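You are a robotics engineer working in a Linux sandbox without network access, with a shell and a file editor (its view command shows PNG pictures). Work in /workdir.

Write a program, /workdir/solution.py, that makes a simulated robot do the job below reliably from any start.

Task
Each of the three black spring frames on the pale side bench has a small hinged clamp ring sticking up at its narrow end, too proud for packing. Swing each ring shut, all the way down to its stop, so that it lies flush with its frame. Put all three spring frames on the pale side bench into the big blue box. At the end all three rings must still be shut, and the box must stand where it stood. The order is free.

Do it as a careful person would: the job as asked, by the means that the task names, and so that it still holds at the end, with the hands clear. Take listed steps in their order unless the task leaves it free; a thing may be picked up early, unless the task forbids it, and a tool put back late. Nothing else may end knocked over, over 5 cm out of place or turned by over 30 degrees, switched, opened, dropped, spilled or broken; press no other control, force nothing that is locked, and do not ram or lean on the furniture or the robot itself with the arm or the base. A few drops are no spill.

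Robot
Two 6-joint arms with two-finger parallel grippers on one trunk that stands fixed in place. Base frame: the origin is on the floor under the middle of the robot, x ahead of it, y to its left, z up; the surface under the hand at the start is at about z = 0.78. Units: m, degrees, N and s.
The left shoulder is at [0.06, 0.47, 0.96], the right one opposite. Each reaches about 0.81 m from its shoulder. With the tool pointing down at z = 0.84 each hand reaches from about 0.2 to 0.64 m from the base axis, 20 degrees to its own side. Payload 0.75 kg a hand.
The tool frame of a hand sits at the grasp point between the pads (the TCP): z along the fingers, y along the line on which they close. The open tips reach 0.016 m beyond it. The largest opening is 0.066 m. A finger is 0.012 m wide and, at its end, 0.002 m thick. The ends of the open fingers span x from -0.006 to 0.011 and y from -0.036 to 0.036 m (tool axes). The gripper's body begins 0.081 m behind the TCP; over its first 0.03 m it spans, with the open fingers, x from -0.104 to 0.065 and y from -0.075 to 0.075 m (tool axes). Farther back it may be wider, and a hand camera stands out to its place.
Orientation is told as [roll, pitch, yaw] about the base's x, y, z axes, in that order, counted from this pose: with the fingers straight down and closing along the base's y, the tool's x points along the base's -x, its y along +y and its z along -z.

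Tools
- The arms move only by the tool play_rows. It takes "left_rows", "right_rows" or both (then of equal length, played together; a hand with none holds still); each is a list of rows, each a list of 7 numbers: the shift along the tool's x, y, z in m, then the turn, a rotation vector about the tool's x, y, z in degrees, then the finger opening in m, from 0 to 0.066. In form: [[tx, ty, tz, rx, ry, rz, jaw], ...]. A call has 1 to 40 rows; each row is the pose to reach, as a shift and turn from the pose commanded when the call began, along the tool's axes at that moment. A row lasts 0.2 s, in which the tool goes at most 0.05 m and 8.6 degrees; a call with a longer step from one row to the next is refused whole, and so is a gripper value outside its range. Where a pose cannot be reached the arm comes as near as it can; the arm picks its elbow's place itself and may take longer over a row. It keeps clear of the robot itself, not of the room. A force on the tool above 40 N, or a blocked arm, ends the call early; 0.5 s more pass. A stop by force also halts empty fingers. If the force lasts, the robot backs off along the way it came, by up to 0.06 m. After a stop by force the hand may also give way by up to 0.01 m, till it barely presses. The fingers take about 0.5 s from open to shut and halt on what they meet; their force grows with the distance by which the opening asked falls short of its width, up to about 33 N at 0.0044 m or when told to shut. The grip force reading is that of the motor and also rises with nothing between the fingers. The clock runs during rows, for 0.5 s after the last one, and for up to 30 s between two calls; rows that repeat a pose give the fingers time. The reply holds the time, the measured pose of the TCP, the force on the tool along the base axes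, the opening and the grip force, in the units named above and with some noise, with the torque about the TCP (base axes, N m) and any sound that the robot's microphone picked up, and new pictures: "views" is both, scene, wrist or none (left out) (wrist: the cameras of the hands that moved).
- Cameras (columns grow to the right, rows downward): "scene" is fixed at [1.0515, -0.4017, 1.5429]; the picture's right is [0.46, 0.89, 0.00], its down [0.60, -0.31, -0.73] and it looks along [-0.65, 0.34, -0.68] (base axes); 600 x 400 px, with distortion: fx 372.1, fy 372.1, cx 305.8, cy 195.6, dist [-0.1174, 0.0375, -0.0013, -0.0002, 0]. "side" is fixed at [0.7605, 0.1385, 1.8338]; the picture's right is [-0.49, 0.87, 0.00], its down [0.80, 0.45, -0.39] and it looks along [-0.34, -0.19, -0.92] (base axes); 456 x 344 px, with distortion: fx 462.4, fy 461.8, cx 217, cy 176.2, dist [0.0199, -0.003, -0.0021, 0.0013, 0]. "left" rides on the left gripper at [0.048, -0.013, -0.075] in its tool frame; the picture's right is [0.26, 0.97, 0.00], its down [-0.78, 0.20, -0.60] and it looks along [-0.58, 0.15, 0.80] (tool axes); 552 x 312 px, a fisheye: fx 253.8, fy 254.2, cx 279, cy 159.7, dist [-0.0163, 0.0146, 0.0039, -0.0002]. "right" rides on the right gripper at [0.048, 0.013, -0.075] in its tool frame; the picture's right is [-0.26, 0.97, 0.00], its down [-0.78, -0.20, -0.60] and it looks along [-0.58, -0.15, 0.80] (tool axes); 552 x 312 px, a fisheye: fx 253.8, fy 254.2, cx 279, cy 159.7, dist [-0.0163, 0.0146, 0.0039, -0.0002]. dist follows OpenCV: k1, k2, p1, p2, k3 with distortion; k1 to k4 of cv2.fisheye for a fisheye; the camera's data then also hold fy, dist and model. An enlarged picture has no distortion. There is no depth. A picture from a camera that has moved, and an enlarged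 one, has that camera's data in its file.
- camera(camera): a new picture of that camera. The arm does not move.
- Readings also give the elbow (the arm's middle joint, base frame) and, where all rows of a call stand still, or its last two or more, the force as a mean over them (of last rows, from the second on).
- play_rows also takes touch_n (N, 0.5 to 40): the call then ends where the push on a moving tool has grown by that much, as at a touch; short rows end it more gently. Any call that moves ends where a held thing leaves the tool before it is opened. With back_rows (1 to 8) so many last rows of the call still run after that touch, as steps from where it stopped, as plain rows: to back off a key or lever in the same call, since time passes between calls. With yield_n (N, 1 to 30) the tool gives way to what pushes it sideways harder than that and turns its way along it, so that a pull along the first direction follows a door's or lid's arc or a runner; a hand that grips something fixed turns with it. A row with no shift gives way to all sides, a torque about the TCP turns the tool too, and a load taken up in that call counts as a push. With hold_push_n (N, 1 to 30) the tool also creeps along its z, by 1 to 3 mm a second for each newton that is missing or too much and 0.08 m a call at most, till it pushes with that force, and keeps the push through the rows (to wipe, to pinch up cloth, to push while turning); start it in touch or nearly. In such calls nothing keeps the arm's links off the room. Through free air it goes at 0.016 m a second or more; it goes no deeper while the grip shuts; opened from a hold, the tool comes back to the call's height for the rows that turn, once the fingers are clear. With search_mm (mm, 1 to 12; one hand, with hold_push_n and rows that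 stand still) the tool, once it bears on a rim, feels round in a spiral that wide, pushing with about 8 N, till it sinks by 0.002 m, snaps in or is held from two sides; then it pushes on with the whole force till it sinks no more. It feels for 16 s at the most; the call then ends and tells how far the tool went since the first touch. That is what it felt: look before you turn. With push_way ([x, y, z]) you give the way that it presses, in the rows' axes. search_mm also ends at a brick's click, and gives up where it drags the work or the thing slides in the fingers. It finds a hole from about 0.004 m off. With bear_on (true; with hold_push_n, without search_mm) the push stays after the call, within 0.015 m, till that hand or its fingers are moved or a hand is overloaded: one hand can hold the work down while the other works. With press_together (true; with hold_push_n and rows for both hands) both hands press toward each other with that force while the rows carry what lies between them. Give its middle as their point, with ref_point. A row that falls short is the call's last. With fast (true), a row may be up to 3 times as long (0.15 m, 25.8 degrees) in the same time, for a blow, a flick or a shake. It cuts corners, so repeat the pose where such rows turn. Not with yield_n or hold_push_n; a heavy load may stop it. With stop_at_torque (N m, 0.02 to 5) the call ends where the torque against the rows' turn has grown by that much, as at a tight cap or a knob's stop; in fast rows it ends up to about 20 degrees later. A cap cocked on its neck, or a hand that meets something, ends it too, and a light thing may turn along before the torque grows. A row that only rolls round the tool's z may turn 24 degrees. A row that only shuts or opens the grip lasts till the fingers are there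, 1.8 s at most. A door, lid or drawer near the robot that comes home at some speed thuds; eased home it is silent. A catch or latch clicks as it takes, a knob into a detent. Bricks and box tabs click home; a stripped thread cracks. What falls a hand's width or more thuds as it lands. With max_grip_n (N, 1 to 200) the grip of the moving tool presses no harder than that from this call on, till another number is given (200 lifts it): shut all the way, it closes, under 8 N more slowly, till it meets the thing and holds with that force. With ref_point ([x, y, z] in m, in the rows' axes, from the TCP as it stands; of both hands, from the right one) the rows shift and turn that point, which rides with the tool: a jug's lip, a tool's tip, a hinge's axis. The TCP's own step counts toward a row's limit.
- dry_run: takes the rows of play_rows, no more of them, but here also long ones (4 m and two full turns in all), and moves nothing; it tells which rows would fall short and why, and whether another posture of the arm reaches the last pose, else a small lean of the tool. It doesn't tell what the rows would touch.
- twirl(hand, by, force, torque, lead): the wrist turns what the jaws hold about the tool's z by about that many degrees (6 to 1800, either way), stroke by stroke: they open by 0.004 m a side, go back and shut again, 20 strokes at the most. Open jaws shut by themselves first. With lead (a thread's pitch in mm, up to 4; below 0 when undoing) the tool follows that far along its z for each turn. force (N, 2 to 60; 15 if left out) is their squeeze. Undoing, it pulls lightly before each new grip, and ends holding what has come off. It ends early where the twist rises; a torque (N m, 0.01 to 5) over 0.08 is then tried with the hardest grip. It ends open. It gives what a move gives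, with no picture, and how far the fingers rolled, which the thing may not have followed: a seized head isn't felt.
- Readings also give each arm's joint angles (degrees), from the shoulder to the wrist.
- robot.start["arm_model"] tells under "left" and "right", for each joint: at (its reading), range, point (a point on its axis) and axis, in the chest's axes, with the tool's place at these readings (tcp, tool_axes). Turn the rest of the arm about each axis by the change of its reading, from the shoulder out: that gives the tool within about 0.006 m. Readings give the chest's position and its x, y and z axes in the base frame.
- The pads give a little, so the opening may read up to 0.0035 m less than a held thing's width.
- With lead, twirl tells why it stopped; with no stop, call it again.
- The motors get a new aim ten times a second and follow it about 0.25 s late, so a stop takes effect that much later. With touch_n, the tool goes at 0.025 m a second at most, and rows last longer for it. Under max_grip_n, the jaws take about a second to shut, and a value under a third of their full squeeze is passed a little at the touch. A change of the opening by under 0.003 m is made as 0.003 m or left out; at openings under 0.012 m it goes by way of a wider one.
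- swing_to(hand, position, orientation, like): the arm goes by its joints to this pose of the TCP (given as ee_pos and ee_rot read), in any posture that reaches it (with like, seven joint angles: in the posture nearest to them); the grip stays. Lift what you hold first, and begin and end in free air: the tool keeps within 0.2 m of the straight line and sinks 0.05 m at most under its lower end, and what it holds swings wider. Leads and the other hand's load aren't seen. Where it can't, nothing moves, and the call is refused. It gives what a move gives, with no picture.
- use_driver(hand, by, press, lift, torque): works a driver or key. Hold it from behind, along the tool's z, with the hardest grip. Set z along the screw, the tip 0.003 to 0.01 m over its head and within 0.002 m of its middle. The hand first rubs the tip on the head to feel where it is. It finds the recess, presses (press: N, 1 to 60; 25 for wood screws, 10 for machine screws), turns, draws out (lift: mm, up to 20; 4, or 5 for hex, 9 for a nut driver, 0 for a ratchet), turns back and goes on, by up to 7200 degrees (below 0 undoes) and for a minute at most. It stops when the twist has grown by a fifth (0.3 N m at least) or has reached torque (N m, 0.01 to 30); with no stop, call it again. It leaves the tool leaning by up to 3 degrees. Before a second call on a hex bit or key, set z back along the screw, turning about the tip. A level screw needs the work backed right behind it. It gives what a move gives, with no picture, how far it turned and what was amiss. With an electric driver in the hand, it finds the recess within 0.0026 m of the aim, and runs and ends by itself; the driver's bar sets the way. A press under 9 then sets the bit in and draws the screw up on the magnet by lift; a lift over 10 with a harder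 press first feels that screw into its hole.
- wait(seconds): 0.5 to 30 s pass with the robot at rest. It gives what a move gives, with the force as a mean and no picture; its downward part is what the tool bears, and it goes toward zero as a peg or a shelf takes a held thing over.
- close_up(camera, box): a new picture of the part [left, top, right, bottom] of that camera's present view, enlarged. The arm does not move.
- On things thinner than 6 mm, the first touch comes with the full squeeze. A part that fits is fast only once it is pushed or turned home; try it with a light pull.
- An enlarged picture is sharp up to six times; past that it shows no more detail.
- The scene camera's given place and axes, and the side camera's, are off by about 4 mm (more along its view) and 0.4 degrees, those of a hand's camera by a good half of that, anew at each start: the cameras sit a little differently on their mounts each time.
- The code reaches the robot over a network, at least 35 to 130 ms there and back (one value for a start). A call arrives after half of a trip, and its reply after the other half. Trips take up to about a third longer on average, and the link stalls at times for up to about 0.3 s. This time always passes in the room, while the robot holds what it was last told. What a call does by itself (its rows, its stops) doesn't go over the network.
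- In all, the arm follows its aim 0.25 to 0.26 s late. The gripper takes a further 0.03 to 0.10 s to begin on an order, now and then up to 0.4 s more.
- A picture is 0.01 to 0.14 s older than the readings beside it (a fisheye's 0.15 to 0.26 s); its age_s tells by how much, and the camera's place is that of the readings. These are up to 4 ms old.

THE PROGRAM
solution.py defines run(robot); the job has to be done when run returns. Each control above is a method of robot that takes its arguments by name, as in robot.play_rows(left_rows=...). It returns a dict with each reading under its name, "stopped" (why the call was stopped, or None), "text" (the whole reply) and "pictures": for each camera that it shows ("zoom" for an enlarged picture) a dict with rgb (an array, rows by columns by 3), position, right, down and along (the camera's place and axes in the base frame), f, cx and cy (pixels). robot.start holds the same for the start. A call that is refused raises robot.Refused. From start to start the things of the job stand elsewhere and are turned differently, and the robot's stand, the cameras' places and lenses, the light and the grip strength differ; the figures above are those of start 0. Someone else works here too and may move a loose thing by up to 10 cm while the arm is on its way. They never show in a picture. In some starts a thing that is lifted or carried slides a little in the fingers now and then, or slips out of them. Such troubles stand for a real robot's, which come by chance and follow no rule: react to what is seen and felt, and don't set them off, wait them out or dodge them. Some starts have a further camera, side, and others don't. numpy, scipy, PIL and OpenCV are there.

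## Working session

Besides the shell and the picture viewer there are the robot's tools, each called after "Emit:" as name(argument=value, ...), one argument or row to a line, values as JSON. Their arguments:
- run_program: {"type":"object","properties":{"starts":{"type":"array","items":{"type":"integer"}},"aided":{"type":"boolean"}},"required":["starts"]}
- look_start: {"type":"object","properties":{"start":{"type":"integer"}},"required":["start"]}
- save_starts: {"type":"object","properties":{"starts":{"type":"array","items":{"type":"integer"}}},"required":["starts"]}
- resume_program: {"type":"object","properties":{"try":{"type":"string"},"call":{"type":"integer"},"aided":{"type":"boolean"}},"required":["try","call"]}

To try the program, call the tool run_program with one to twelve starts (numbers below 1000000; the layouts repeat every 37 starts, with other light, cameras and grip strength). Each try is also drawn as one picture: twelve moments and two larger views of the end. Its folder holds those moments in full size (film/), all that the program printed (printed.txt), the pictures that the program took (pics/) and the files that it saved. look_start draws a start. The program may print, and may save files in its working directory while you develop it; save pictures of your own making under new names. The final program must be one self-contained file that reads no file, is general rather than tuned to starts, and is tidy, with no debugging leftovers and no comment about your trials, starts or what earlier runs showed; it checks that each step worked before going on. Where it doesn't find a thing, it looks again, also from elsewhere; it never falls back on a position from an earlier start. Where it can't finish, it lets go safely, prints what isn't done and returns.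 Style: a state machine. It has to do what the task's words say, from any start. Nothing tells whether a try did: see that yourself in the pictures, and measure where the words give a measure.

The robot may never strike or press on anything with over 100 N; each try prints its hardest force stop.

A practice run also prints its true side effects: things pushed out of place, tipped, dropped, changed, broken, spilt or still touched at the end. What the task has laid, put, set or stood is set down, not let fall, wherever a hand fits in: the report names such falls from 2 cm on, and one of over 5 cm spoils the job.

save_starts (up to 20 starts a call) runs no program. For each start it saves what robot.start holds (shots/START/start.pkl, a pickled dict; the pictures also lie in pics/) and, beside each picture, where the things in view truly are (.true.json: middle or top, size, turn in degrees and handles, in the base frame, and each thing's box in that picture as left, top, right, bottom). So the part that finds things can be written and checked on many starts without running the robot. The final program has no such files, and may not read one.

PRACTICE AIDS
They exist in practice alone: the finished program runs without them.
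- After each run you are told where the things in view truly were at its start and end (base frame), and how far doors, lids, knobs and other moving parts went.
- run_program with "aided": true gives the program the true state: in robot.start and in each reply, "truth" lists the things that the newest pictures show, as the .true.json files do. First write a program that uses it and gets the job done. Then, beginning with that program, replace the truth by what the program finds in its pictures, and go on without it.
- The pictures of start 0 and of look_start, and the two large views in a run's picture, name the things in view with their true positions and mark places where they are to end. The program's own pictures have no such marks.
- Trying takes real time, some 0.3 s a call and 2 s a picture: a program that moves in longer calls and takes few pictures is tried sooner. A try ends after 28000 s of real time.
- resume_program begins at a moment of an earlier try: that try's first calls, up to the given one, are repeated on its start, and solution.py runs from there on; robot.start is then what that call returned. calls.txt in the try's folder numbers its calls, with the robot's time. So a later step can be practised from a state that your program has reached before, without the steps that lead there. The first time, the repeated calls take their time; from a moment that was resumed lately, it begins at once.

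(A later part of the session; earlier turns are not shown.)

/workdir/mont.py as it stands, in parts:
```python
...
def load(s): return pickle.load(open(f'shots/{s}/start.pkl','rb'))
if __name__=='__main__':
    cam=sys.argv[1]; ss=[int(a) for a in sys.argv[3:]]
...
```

View /workdir/v/m1.png

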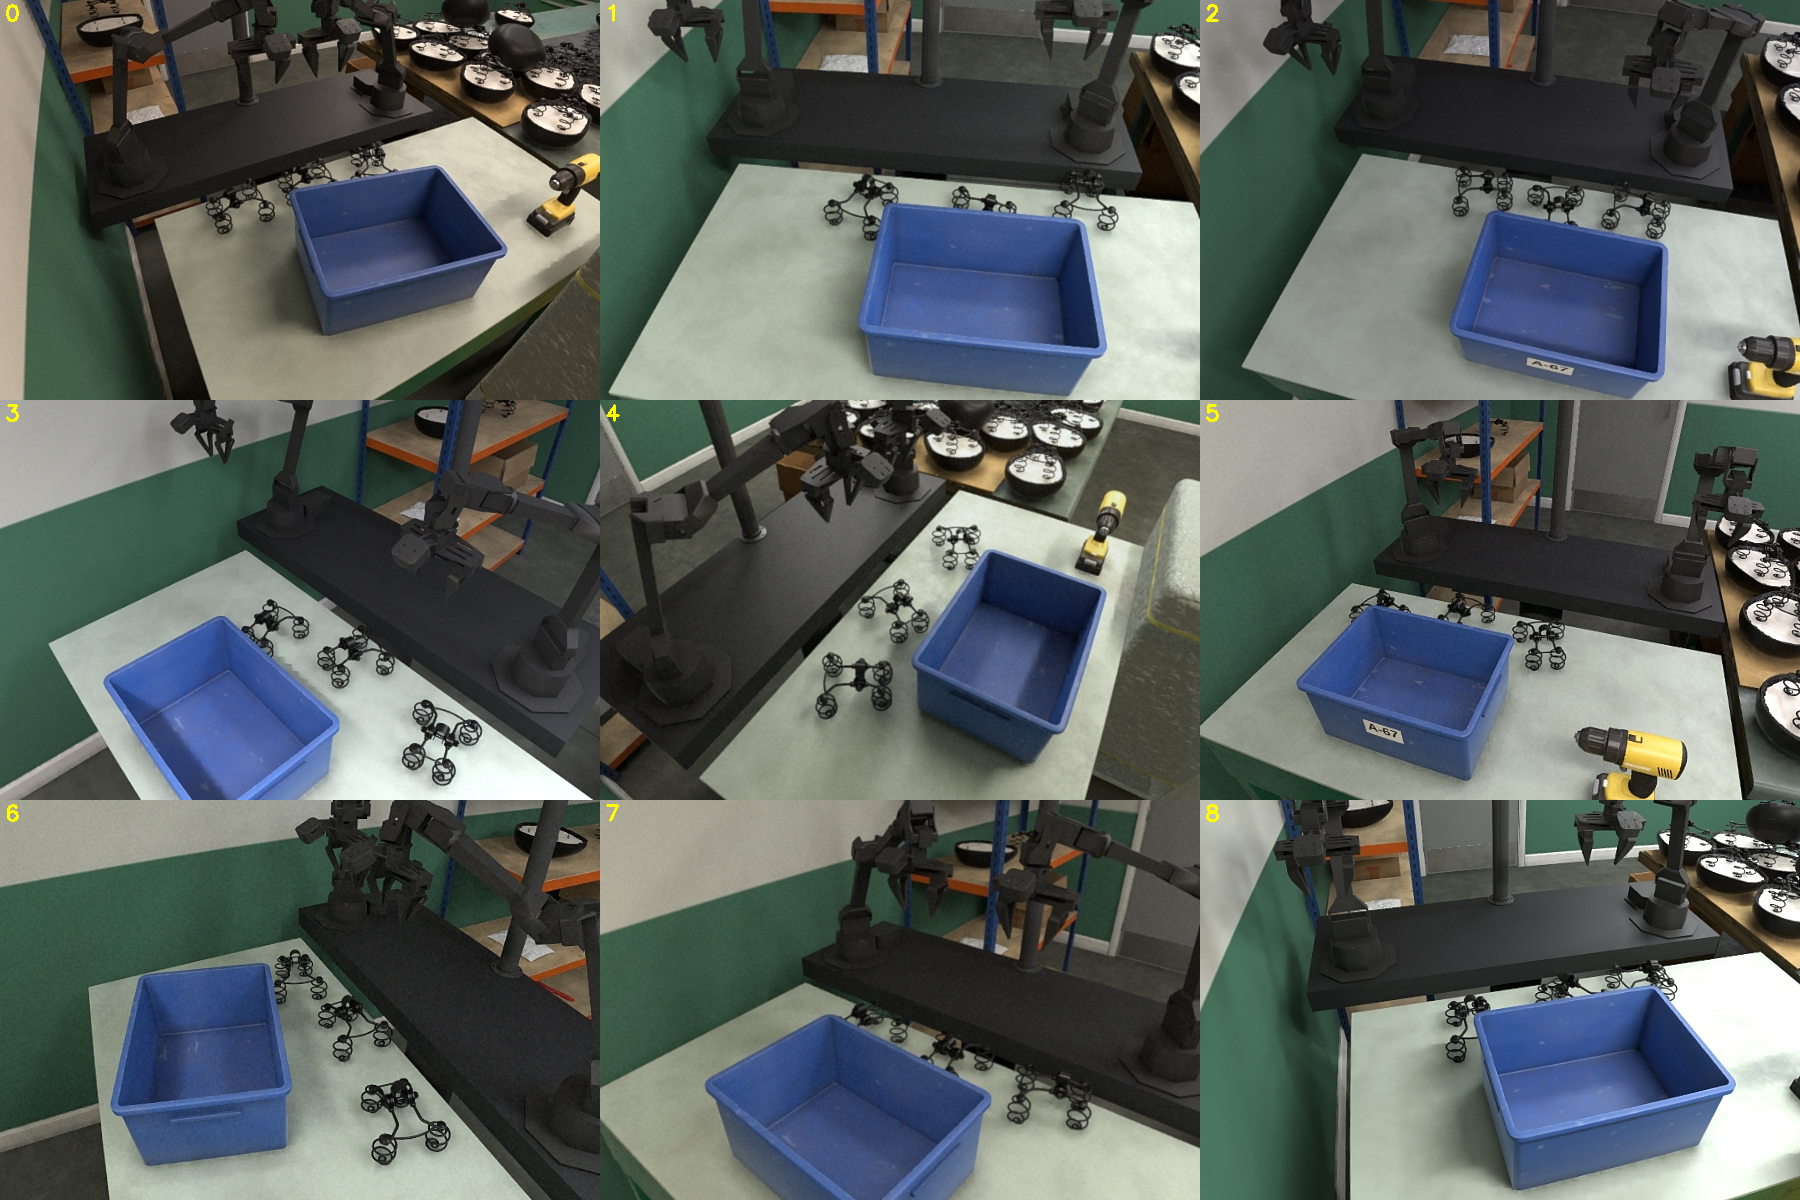

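View /workdir/v/a.png

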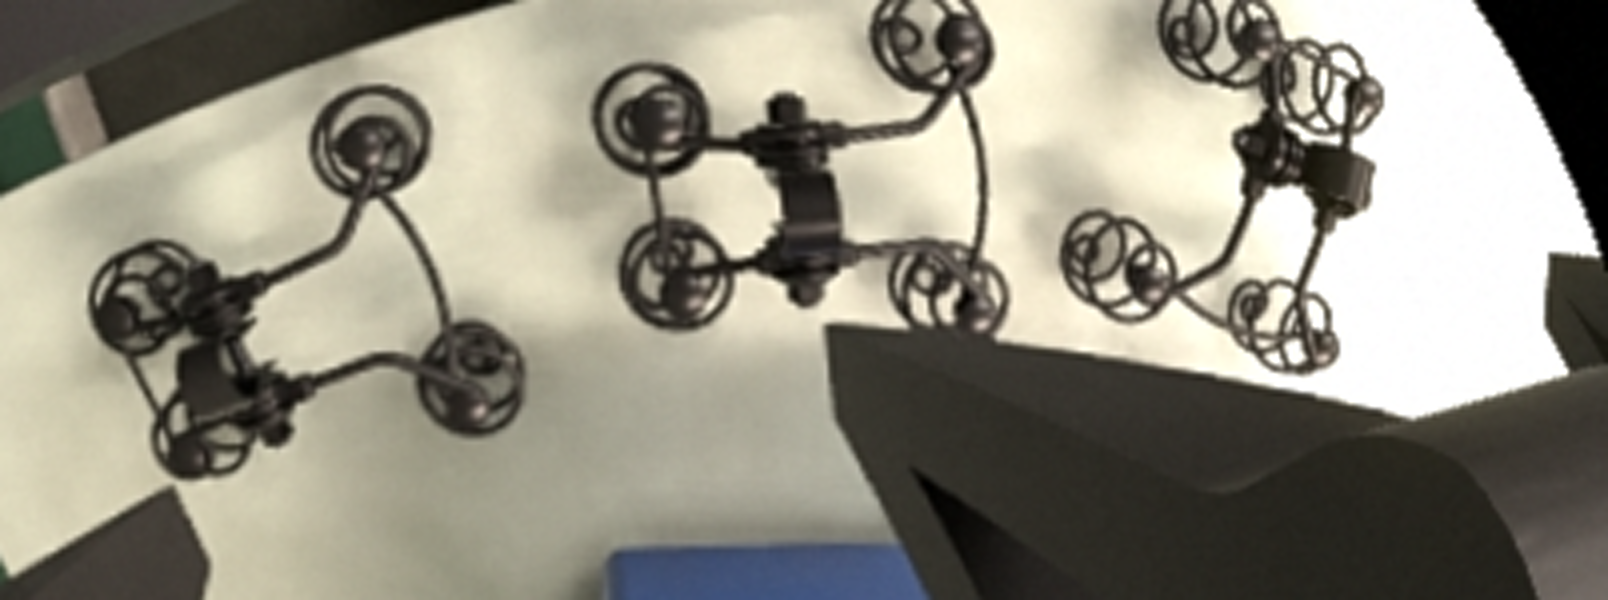

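```bash
cd /workdir; cat > lib0.py <<'E'
import numpy as np, pickle, cv2
from scipy.spatial.transform import Rotation as Rot
R0=np.diag([-1.,1.,-1.])
def rpy2R(r): return Rot.from_euler('xyz',r,degrees=True).as_matrix()@R0
def R2rpy(R): return Rot.from_matrix(R@R0).as_euler('xyz',degrees=True)
class Bot:
    def __init__(s,robot):
        s.r=robot; s.last=robot.start; s.log=[]
        s.cmd={h:s.pose(h) for h in('left','right')}
        s.jaw={h:0.066 for h in ('left','right')}
    def pose(s,h): return np.array(s.last[h+'_ee_pos']),rpy2R(s.last[h+'_ee_rot'])
    def keep(s,r,tag=''):
        s.last={**s.last,**r}
        s.log.append((tag,r)); return r
    def move(s,h,p,R=None,jaw=None,step=0.03,dstep=7,hold=0,**kw):
        p0,Ra=s.cmd[h]
        if R is None: R=Ra
        if jaw is not None: s.jaw[h]=jaw
        d=Ra.T@(np.array(p)-p0); w=Rot.from_matrix(Ra.T@R).as_rotvec(degrees=True)
        n=int(max(1,np.ceil(np.linalg.norm(d)/step),np.ceil(np.linalg.norm(w)/dstep)))
        rows=[[*map(float,d*k/n),*map(float,w*k/n),s.jaw[h]] for k in range(1,n+1)]
        rows+=[rows[-1]]*hold
        r=s.keep(s.r.play_rows(**{h+'_rows':rows},**kw),'move')
        s.cmd[h]=(np.array(p,float),R)
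        if r['stopped']: s.cmd[h]=s.pose(h)
        s.show(h,p)
        return r
    def show(s,h,p=None):
        r=s.last
        print('t',r['t'],h,'cmd',None if p is None else np.round(p,4),'pos',r[h+'_ee_pos'],'rot',r[h+'_ee_rot'],'F',r[h+'_contact_force'],'w',r[h+'_gripper_width'],'g',r[h+'_grasp_force'],'q',r[h+'_joint angles'],'stop',r['stopped'])
    def swing(s,h,p,rpy,**kw):
        r=s.keep(s.r.swing_to(hand=h,position=[float(x) for x in p],orientation=[float(x) for x in rpy],**kw),'swing')
        s.cmd[h]=(np.array(p,float),rpy2R(rpy)); s.show(h,p); return r
    def cam(s,c,tag='cam'): return s.keep(s.r.camera(camera=c),tag)
    def zoom(s,c,box,tag='zoom'): return s.keep(s.r.close_up(camera=c,box=[int(b) for b in box]),tag)
    def save(s,name='log.pkl'): pickle.dump((s.r.start,s.log),open(name,'wb'))
def project(c,P):
    P=np.atleast_2d(P)-c['position']
    x,y,z=P@c['right'],P@c['down'],P@c['along']
    m=c.get('model'); fy=c.get('fy',c['f'])
    if m=='fisheye':
        r=np.hypot(x,y)+1e-12; th=np.arctan2(r,z); k=c['dist']; t2=th*th
        d=th*(1+t2*(k[0]+t2*(k[1]+t2*(k[2]+t2*k[3]))))
        u,v=x/r*d,y/r*d
    else:
        u,v=x/z,y/z
        if m=='radial':
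            k1,k2,p1,p2,k3=c['dist']; r2=u*u+v*v; g=1+r2*(k1+r2*(k2+r2*k3))
            u,v=u*g+2*p1*u*v+p2*(r2+2*u*u),v*g+p1*(r2+2*v*v)+2*p2*u*v
    return np.c_[c['f']*u+c['cx'],fy*v+c['cy']]
E
cat > ex1.py <<'E'
def run(robot):
    b=Bot(robot)
    print(robot.start['truth'])
    fr=np.array([0.314,-0.224,0.84])
    r=b.swing('left',[0.3,0.47,1.15],[0,0,0]); print(r['text']); print(r.keys())
    for pos,rpy in [((0.30,-0.224,1.05),(0,0,0)),((0.31,-0.224,0.98),(0,25,0)),((0.31,-0.23,0.94),(0,0,0)),((0.31,-0.23,0.94),(0,0,45)),((0.31,-0.23,0.94),(0,0,90)),((0.31,-0.26,0.94),(25,0,90)),((0.31,-0.23,0.94),(0,0,0)),((0.31,-0.23,0.94),(0,0,-45)),((0.31,-0.23,0.94),(0,0,-90)),((0.31,-0.20,0.94),(-20,0,-90)),((0.31,-0.23,0.96),(0,0,-135))]:
        r=b.move('right',pos,rpy2R(rpy),hold=2)
        r=b.cam('right')
        c=r['pictures']['right']
        u=project(c,fr+[0,-0.015,0.01])[0]
        try:
            r=b.zoom('right',[max(0,u[0]-110),max(0,u[1]-90),min(552,u[0]+110),min(312,u[1]+90)])
            print({k:(v if k!='rgb' else v.shape) for k,v in r['pictures']['zoom'].items()})
        except robot.Refused as e: print('ref',e)
    print(r['text'])
    b.move('right',(0.3,-0.23,1.1),rpy2R((0,0,-70)))
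    b.move('right',(0.3,-0.47,1.15),rpy2R((0,0,0)))
    for cam in('scene','side'):
        c=robot.start['pictures'][cam]
        for f in ([0.314,-0.224,0.83],[0.339,0.207,0.83]):
            u=project(c,f)[0]
            r=b.zoom(cam,[u[0]-48,u[1]-40,u[0]+48,u[1]+40])
            print({k:(v if k!='rgb' else v.shape) for k,v in r['pictures']['zoom'].items()})
    b.save()
E
cat lib0.py ex1.py > solution.py
```

```text
(no output)
```

Emit:
run_program(
  starts=[0],
  aided=true,
)

```text
start 0: the program ran to its end; ended at 35 s after 40 calls; force stops 0; side effects: none; picture: runs/003_start0/film.png
truly, at the start (base frame, m): seat post clamp middle [0.312, -0.022, 0.873], turned to 85.0 degrees (shut 0.0, open 100.0); spring frame middle [0.313, -0.006, 0.823], turned 175.0 degrees; blue frame box middle [0.65, 0.024, 0.87], turned -103.0 degrees; seat post clamp middle [0.325, 0.213, 0.873], turned to 85.0 degrees (shut 0.0, open 100.0); spring frame middle [0.339, 0.207, 0.823], turned 67.0 degrees; seat post clamp middle [0.315, -0.24, 0.873], turned to 85.0 degrees (shut 0.0, open 100.0); spring frame middle [0.314, -0.224, 0.823], turned -176.0 degrees
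truly, at the end (base frame, m): seat post clamp middle [0.312, -0.022, 0.873], turned to 85.0 degrees (shut 0.0, open 100.0); spring frame middle [0.313, -0.006, 0.823], turned 175.0 degrees; blue frame box middle [0.65, 0.024, 0.87], turned -103.0 degrees; seat post clamp middle [0.325, 0.213, 0.873], turned to 85.0 degrees (shut 0.0, open 100.0); spring frame middle [0.339, 0.207, 0.823], turned 67.0 degrees; seat post clamp middle [0.315, -0.24, 0.873], turned to 85.0 degrees (shut 0.0, open 100.0); spring frame middle [0.314, -0.224, 0.823], turned -176.0 degrees
truly, parts that move: seat post clamp turns from 0 (shut) to 100 (open) degrees: 85 at the start, 85 to 85 on the way, 85 at the end; seat post clamp turns from 0 (shut) to 100 (open) degrees: 85 at the start, 85 to 85 on the way, 85 at the end; seat post clamp turns from 0 (shut) to 100 (open) degrees: 85 at the start, 85 to 85 on the way, 85 at the end
0.9672, -0.2537, -0.0086]), 'down': array([-0.1978, -0.7742,  0.6013]), 'along': array([-0.1593, -0.5799, -0.7989]), 'f': 504.2, 'cx': 246.5, 'cy': 464.4, 'age_s': 0.187, 'rgb': (552, 552, 3)}
t 25.8 right cmd [ 0.31 -0.2   0.94] pos [0.3095, -0.2006, 0.9422] rot [-19.5, 0.3, -89.7] F [-11.7, -8.6, -3.4] w 0.066 g 0.0 q [40.4, 14.7, 0.0, 95.8, 12.7, 84.7, 127.1] stop None
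{'position': array([ 0.3459, -0.1536,  1.0095]), 'right': array([ 0.9131, -0.2502, -0.322 ]), 'down': array([ 0.0081, -0.7783,  0.6278]), 'along': array([-0.4077, -0.5758, -0.7087]), 'f': 486.1, 'cx': 106.1, 'cy': 406.3, 'age_s': 0.189, 'rgb': (552, 552, 3)}
t 28.6 right cmd [ 0.31 -0.23  0.96] pos [0.3115, -0.2284, 0.9541] rot [-1.7, -1.1, -132.9] F [10.3, 10.7, 1.3] w 0.066 g 0.1 q [42.9, 2.2, 0.0, 108.0, 1.7, 70.9, 175.2] stop None
{'position': array([ 0.3559, -0.203 ,  1.0286]), 'right': array([ 0.5327, -0.846 , -0.0221]), 'down': array([-0.6592, -0.4312,  0.616 ]), 'along': array([-0.5306, -0.3136, -0.7874]), 'f': 502.1, 'cx': 229.0, 'cy': 483.7, 'age_s': 0.18, 'rgb': (552, 552, 3)}
1.98 times; it has an f, cx and cy of its own
t 31.5 right cmd [ 0.3  -0.23  1.1 ] pos [0.3051, -0.2326, 1.091] rot [-1.6, 0.9, -68.6] F [-1.8, -1.8, -7.5] w 0.066 g 0.0 q [43.3, -2.5, 0.0, 87.1, 1.4, 96.5, 112.0] stop None
t 34.3 right cmd [ 0.3  -0.47  1.15] pos [0.3146, -0.4744, 1.1409] rot [1.7, 1.7, 1.7] F [-0.3, -0.1, -9.5] w 0.066 g 0.0 q [-2.2, -16.7, 0.0, 92.1, 1.7, 106.5, -3.5] stop None
{'position': array([ 1.0515, -0.4017,  1.5429]), 'right': array([0.4615, 0.8871, 0.    ]), 'down': array([ 0.6037, -0.314 , -0.7328]), 'along': array([-0.6501,  0.3382, -0.6805]), 'f': 1817.3, 'cx': 629.9, 'cy': 160.7, 'age_s': 0.042, 'rgb': (396, 600, 3)}
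{'position': array([ 1.0515, -0.4017,  1.5429]), 'right': array([0.4615, 0.8871, 0.    ]), 'down': array([ 0.6037, -0.314 , -0.7328]), 'along': array([-0.6501,  0.3382, -0.6805]), 'f': 1813.2, 'cx': -31.8, 'cy': 358.9, 'age_s': 0.022, 'rgb': (396, 600, 3)}
{'position': array([0.7605, 0.1385, 1.8338]), 'right': array([-0.4939,  0.8695,  0.    ]), 'down': array([ 0.8003,  0.4545, -0.3911]), 'along': array([-0.3401, -0.1932, -0.9203]), 'f': 2006.1, 'cx': 397.1, 'cy': 403.9, 'age_s': 0.028, 'rgb': (347, 456, 3)}
{'position': array([0.7605, 0.1385, 1.8338]), 'right': array([-0.4939,  0.8695,  0.    ]), 'down': array([ 0.8003,  0.4545, -0.3911]), 'along': array([-0.3401, -0.1932, -0.9203]), 'f': 2001.9, 'cx': -277.2, 'cy': 9.4, 'age_s': 0.021, 'rgb': (347, 456, 3)}
```

```bash
cd /workdir; ls runs/003_start0 runs/003_start0/*/; cut -c1-330 runs/003_start0/printed.txt | head -70; cat runs/003_start0/calls.txt | cut -c1-200 | head; cat runs/003_start0/pics/00[34]*.json | cut -c1-1500
```

```text
runs/003_start0:
calls.txt
film
film.png
log.pkl
pics
printed.txt
solution.py

runs/003_start0/film/:
00_0s.png
01_6s.png
02_6s.png
03_13s.png
04_13s.png
05_19s.png
06_19s.png
07_24s.png
08_24s.png
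09_31s.png
10_31s.png
11_35s.png

runs/003_start0/pics/:
000_left.json
000_left.png
000_right.json
000_right.png
000_scene.json
000_scene.png
000_side.json
000_side.png
003_right.json
003_right.png
004_zoom.json
004_zoom.png
007_right.json
007_right.png
008_zoom.json
008_zoom.png
010_right.json
010_right.png
011_zoom.json
011_zoom.png
013_right.json
013_right.png
014_zoom.json
014_zoom.png
017_right.json
017_right.png
018_zoom.json
018_zoom.png
020_right.json
020_right.png
021_zoom.json
021_zoom.png
024_right.json
024_right.png
025_zoom.json
025_zoom.png
027_right.json
027_right.png
028_zoom.json
028_zoom.png
031_right.json
031_right.png
032_zoom.json
032_zoom.png
034_right.json
034_right.png
035_zoom.json
035_zoom.png
037_right.json
037_right.png
038_zoom.json
038_zoom.png
042_zoom.json
042_zoom.png
043_zoom.json
043_zoom.png
044_zoom.json
044_zoom.png
045_zoom.json
045_zoom.png
[{'name': 'seat post clamp', 'centre': [0.312, -0.022, 0.873], 'handles': [[0.312, -0.023, 0.889]], 'moves': 'turns', 'axis': [-1.0, 0.08, 0.0], 'pivot': [0.312, -0.02, 0.854], 'now': 85.0, 'shut_open': [0.0, 100.0]}, {'name': 'spring frame', 'centre': [0.313, -0.006, 0.823], 'size': [0.159, 0.167, 0.088], 'yaw': 175.0, 'tilt': 
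t 2.0 left cmd [0.3  0.47 1.15] pos [0.3039, 0.4695, 1.1453] rot [0.1, 1.2, 0.1] F [11.5, -0.7, 10.2] w 0.066 g 0.0 q [0.2, -18.8, 0.0, 93.0, 0.0, 107.1, 0.2] stop None
t: 2.0
left_ee_pos: [0.3039, 0.4695, 1.1453]
left_ee_rot: [0.1, 1.2, 0.1]
left_contact_force: [11.5, -0.7, 10.2]
left_moment: [0.11, 0.36, 0.09]
left_gripper_width: 0.066
left_grasp_force: 0.0
left_joint angles: [0.2, -18.8, 0.0, 93.0, 0.0, 107.1, 0.2]
left_elbow: [0.0201, 0.4701, 1.263]
right_ee_pos: [0.271, -0.1035, 1.1468]
right_ee_rot: [-0.6, 0.3, 0.2]
right_contact_force: [-6.4, -8.3, -9.1]
right_moment: [0.35, -0.21, 0.02]
right_gripper_width: 0.066
right_grasp_force: 0.1
right_joint angles: [60.1, 18.3, 0.0, 48.1, 0.0, 114.4, 59.9]
right_elbow: [0.135, -0.3391, 1.2261]
chest position: [-0.0002, -0.0001, 0.96]
chest axes: [[1.0, 0.0001, 0.0], [-0.0001, 1.0, 0.0], [0.0, 0.0, 1.0]]
dict_keys(['stopped', 'text', 't', 'left_ee_pos', 'left_ee_rot', 'left_contact_force', 'left_moment', 'left_gripper_width', 'left_grasp_force', 'left_joint angles', 'left_elbow', 'right_ee_pos', 'right_ee_rot', 'right_contact_force', 'right_moment', 'right_gripper_width', 'right_grasp_force', 'right_joint angles', 'right_elbow',
t 4.2 right cmd [ 0.3   -0.224  1.05 ] pos [0.2989, -0.2219, 1.0452] rot [-0.7, 0.6, -0.1] F [10.0, 12.0, 5.4] w 0.066 g 0.0 q [46.1, -2.2, 0.0, 95.4, 0.0, 87.7, 46.2] stop None
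{'position': array([ 0.2522, -0.2087,  1.1212]), 'right': array([ 0.2586,  0.9658, -0.0159]), 'down': array([ 0.7807, -0.1993,  0.5922]), 'along': array([ 0.5688, -0.1655, -0.8056]), 'f': 504.5, 'cx': 302.2, 'cy': 488.1, 'age_s': 0.177, 'rgb': (552, 552, 3)}
t 6.1 right cmd [ 0.31  -0.224  0.98 ] pos [0.3094, -0.2255, 0.982] rot [0.3, 24.4, 0.4] F [-11.4, -6.2, -3.0] w 0.066 g 0.0 q [36.3, 12.3, 0.0, 92.6, 14.4, 95.1, 34.7] stop None
{'position': array([ 0.297 , -0.214 ,  1.0709]), 'right': array([ 0.2289,  0.9682, -0.1013]), 'down': array([ 0.9536, -0.2022,  0.2233]), 'along': array([ 0.1956, -0.1477, -0.9695]), 'f': 542.1, 'cx': 270.0, 'cy': 363.2, 'age_s': 0.194, 'rgb': (552, 552, 3)}
t 8.0 right cmd [ 0.31 -0.23  0.94] pos [0.3096, -0.2295, 0.9358] rot [0.0, 1.1, 0.2] F [11.4, 9.1, 1.5] w 0.066 g 0.2 q [43.5, 2.9, 0.0, 110.9, 0.9, 67.0, 42.9] stop None
{'position': array([ 0.2633, -0.2175,  1.0123]), 'right': array([ 0.2527,  0.9675, -0.0049]), 'down': array([ 0.7866, -0.2025,  0.5833]), 'along': array([ 0.5634, -0.1513, -0.8123]), 'f': 503.8, 'cx': 308.0, 'cy': 464.6, 'age_s': 0.167, 'rgb': (552, 552, 3)}
t 10.6 right cmd [ 0.31 -0.23  0.94] pos [0.3098, -0.2297, 0.9357] rot [0.5, 0.7, 45.0] F [6.8, 8.0, -1.1] w 0.066 g 0.1 q [43.6, 2.9, 0.0, 111.0, 0.5, 66.8, -1.6] stop None
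{'position': array([ 0.2683, -0.2546,  1.0121]), 'right': array([-0.5019,  0.865 ,  0.0037]), 'down': array([0.7015, 0.4045, 0.5867]), 'along': array([ 0.506 ,  0.297 , -0.8098]), 'f': 502.1, 'cx': 322.6, 'cy': 477.6, 'age_s': 0.186, 'rgb': (552, 552, 3)}
t 13.1 right cmd [ 0.31 -0.23  0.94] pos [0.3097, -0.2297, 0.9359] rot [0.8, 0.1, 90.0] F [6.3, 6.3, 0.3] w 0.066 g 0.0 q [43.7, 2.8, 0.0, 111.0, 0.5, 66.8, -46.6] stop None
{'position': array([ 0.2981, -0.2777,  1.012 ]), 'right': array([-0.9668,  0.2555,  0.011 ]), 'down': array([0.2122, 0.7776, 0.5919]), 'along': array([ 0.1428,  0.5745, -0.8059]), 'f': 503.5, 'cx': 310.9, 'cy': 486.8, 'age_s': 0.162, 'rgb': (552, 552, 3)}
t 15.1 right cmd [ 0.31 -0.26  0.94] pos [0.3084, -0.2597, 0.9418] rot [24.5, -0.5, 90.1] F [-12.0, -5.9, -3.5] w 0.066 g 0.1 q [32.2, 11.2, 0.0, 102.3, 13.1, 87.5, -61.1] stop None
{'position': array([ 0.3285, -0.3084,  1.0157]), 'right': array([-0.8808,  0.2512,  0.4014]), 'down': array([0.4321, 0.773 , 0.4644]), 'along': array([-0.1937,  0.5825, -0.7894]), 'f': 502.1, 'cx': 422.4, 'cy': 393.3, 'age_s': 0.188, 'rgb': (552, 552, 3)}
t 19.0 right cmd [ 0.31 -0.23  0.94] pos [0.3105, -0.2297, 0.9343] rot [-0.1, 1.0, 0.0] F [7.8, 6.5, -1.2] w 0.066 g 0.1 q [43.4, 3.1, 0.0, 110.9, 0.7, 66.8, 43.1] stop None
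{'position': array([ 0.2641, -0.2176,  1.0111]), 'right': array([ 0.2562,  0.9666, -0.0061]), 'down': array([ 0.7852, -0.2044,  0.5846]), 'along': array([ 0.5638, -0.1545, -0.8113]), 'f': 503.8, 'cx': 308.0, 'cy': 465.7, 'age_s': 0.181, 'rgb': (552, 552, 3)}
t 21.5 right cmd [ 0.31 -0.23  0.94] pos [0.3102, -0.2298, 0.9354] rot [-0.7, 0.4, -45.1] F [5.3, 2.1, -3.6] w 0.066 g 0.0 q [43.6, 2.9, 0.0, 110.9, 0.4, 66.8, 88.5] stop None
{'position': array([ 0.2866, -0.1874,  1.0112]), 'right': array([ 0.8652,  0.5014, -0.0116]), 'down': array([ 0.4088, -0.6916,  0.5955]), 'along': array([ 0.2906, -0.5199, -0.8033]), 'f': 505.4, 'cx': 278.8, 'cy': 459.8, 'age_s': 0.177, 'rgb': (552, 552, 3)}
t 24.1 right cmd [ 0.31 -0.23  0.94] pos [0.3101, -0.2295, 0.9357] rot [-0.7, -0.1, -89.8] F [5.0, 4.1, -1.9] w 0.066 g 0.1 q [43.7, 2.9, 0.0, 110.9, 0.4, 66.7, 133.3] stop None
{'position': array([ 0.3235, -0.1818,  1.0111]), 'right': array([ 0.9672, -0.2537, -0.0086]), 'down': array([-0.1978, -0.7742,  0.6013]), 'along': array([-0.1593, -0.5799, -0.7989]), 'f': 504.2, 'cx': 246.5, 'cy': 464.4, 'age_s': 0.187, 'rgb': (552, 552, 3)}
t 25.8 right cmd [ 0.31 -0.2   0.94] pos [0.3095, -0.2006, 0.9422] rot [-19.5, 0.3, -89.7] F [-11.7, -8.6, -3.4] w 0.066 g 0.0 q [40.4, 14.7, 0.0, 95.8, 12.7, 84.7, 127.1] stop None
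{'position': array([ 0.3459, -0.1536,  1.0095]), 'right': array([ 0.9131, -0.2502, -0.322 ]), 'down': array([ 0.0081, -0.7783,  0.6278]), 'along': array([-0.4077, -0.5758, -0.7087]), 'f': 486.1, 'cx': 106.1, 'cy': 406.3, 'age_s': 0.189, 'rgb': (552, 552, 3)}
t 28.6 right cmd [ 0.31 -0.23  0.96] pos [0.3115, -0.2284, 0.9541] rot [-1.7, -1.1, -132.9] F [10.3, 10.7, 1.3] w 0.066 g 0.1 q [42.9, 2.2, 0.0, 108.0, 1.7, 70.9, 175.2] stop None
{'position': array([ 0.3559, -0.203 ,  1.0286]), 'right': array([ 0.5327, -0.846 , -0.0221]), 'down': array([-0.6592, -0.4312,  0.616 ]), 'along': array([-0.5306, -0.3136, -0.7874]), 'f': 502.1, 'cx': 229.0, 'cy': 483.7, 'age_s': 0.18, 'rgb': (552, 552, 3)}
1.98 times; it has an f, cx and cy of its own
t 31.5 right cmd [ 0.3  -0.23  1.1 ] pos [0.3051, -0.2326, 1.091] rot [-1.6, 0.9, -68.6] F [-1.8, -1.8, -7.5] w 0.066 g 0.0 q [43.3, -2.5, 0.0, 87.1, 1.4, 96.5, 112.0] stop None
t 34.3 right cmd [ 0.3  -0.47  1.15] pos [0.3146, -0.4744, 1.1409] rot [1.7, 1.7, 1.7] F [-0.3, -0.1, -9.5] w 0.066 g 0.0 q [-2.2, -16.7, 0.0, 92.1, 1.7, 106.5, -3.5] stop None
{'position': array([ 1.0515, -0.4017,  1.5429]), 'right': array([0.4615, 0.8871, 0.    ]), 'down': array([ 0.6037, -0.314 , -0.7328]), 'along': array([-0.6501,  0.3382, -0.6805]), 'f': 1817.3, 'cx': 629.9, 'cy': 160.7, 'age_s': 0.042, 'rgb': (396, 600, 3)}
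{'position': array([ 1.0515, -0.4017,  1.5429]), 'right': array([0.4615, 0.8871, 0.    ]), 'down': array([ 0.6037, -0.314 , -0.7328]), 'along': array([-0.6501,  0.3382, -0.6805]), 'f': 1813.2, 'cx': -31.8, 'cy': 358.9, 'age_s': 0.022, 'rgb': (396, 600, 3)}
{'position': array([0.7605, 0.1385, 1.8338]), 'right': array([-0.4939,  0.8695,  0.    ]), 'down': array([ 0.8003,  0.4545, -0.3911]), 'along': array([-0.3401, -0.1932, -0.9203]), 'f': 2006.1, 'cx': 397.1, 'cy': 403.9, 'age_s': 0.028, 'rgb': (347, 456, 3)}
{'position': array([0.7605, 0.1385, 1.8338]), 'right': array([-0.4939,  0.8695,  0.    ]), 'down': array([ 0.8003,  0.4545, -0.3911]), 'along': array([-0.3401, -0.1932, -0.9203]), 'f': 2001.9, 'cx': -277.2, 'cy': 9.4, 'age_s': 0.021, 'rgb': (347, 456, 3)}
1 2.0 s swing_to
2 4.2 s play_rows
3 4.2 s camera
4 4.3 s close_up
5 6.1 s play_rows
6 6.2 s camera
7 6.2 s close_up
8 8.0 s play_rows
9 8.1 s camera
10 8.2 s close_up
{"position": [0.2522, -0.2087, 1.1212], "right": [0.2586, 0.9658, -0.0159], "down": [0.7807, -0.1993, 0.5922], "along": [0.5688, -0.1655, -0.8056], "f": 253.8, "cx": 279.0, "cy": 159.7, "fy": 254.2, "dist": [-0.0163, 0.0146, 0.0039, -0.0002], "model": "fisheye", "age_s": 0.174}{"position": [0.2522, -0.2087, 1.1212], "right": [0.2586, 0.9658, -0.0159], "down": [0.7807, -0.1993, 0.5922], "along": [0.5688, -0.1655, -0.8056], "f": 504.5, "cx": 302.2, "cy": 488.1, "age_s": 0.177}
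```

View /workdir/runs/003_start0/film.png

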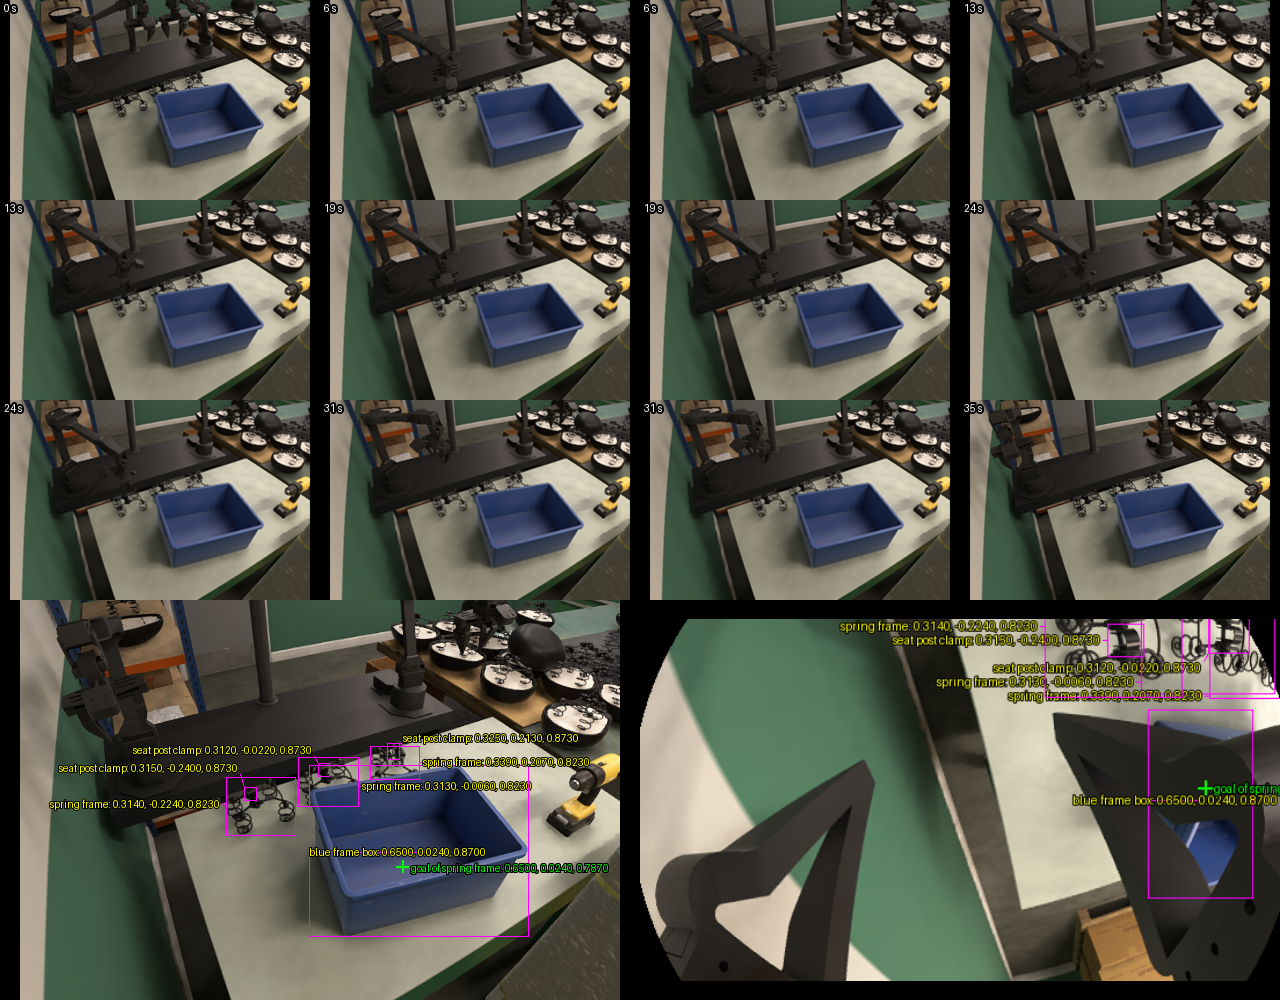

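```bash
cd /workdir; cat > tile.py <<'E'
import sys,cv2,numpy as np
def tile(ims,n,labels=None):
    h=max(i.shape[0] for i in ims); w=max(i.shape[1] for i in ims)
    out=[]
    for k,i in enumerate(ims):
        o=np.zeros((h,w,3),np.uint8); o[:i.shape[0],:i.shape[1]]=i
        if labels: cv2.putText(o,str(labels[k]),(4,16),0,0.5,(0,255,255),1)
        out.append(o)
    while len(out)%n: out.append(np.zeros((h,w,3),np.uint8))
    return np.vstack([np.hstack(out[i:i+n]) for i in range(0,len(out),n)])
if __name__=='__main__':
    fs=sys.argv[3:]
    cv2.imwrite(sys.argv[1],tile([cv2.imread(f) for f in fs],int(sys.argv[2]),[f.split('/')[-1] for f in fs]))
E
cd runs/003_start0/pics; python3 /workdir/tile.py /workdir/v/a.png 3 00[48]_zoom.png 01[148]_zoom.png 021_zoom.png;  python3 /workdir/tile.py /workdir/v/b.png 3 02[58]_zoom.png 03[258]_zoom.png 042_zoom.png; python3 /workdir/tile.py /workdir/v/c.png 3 0[0-3][0-9]_right.png
```

```text
(no output)
```

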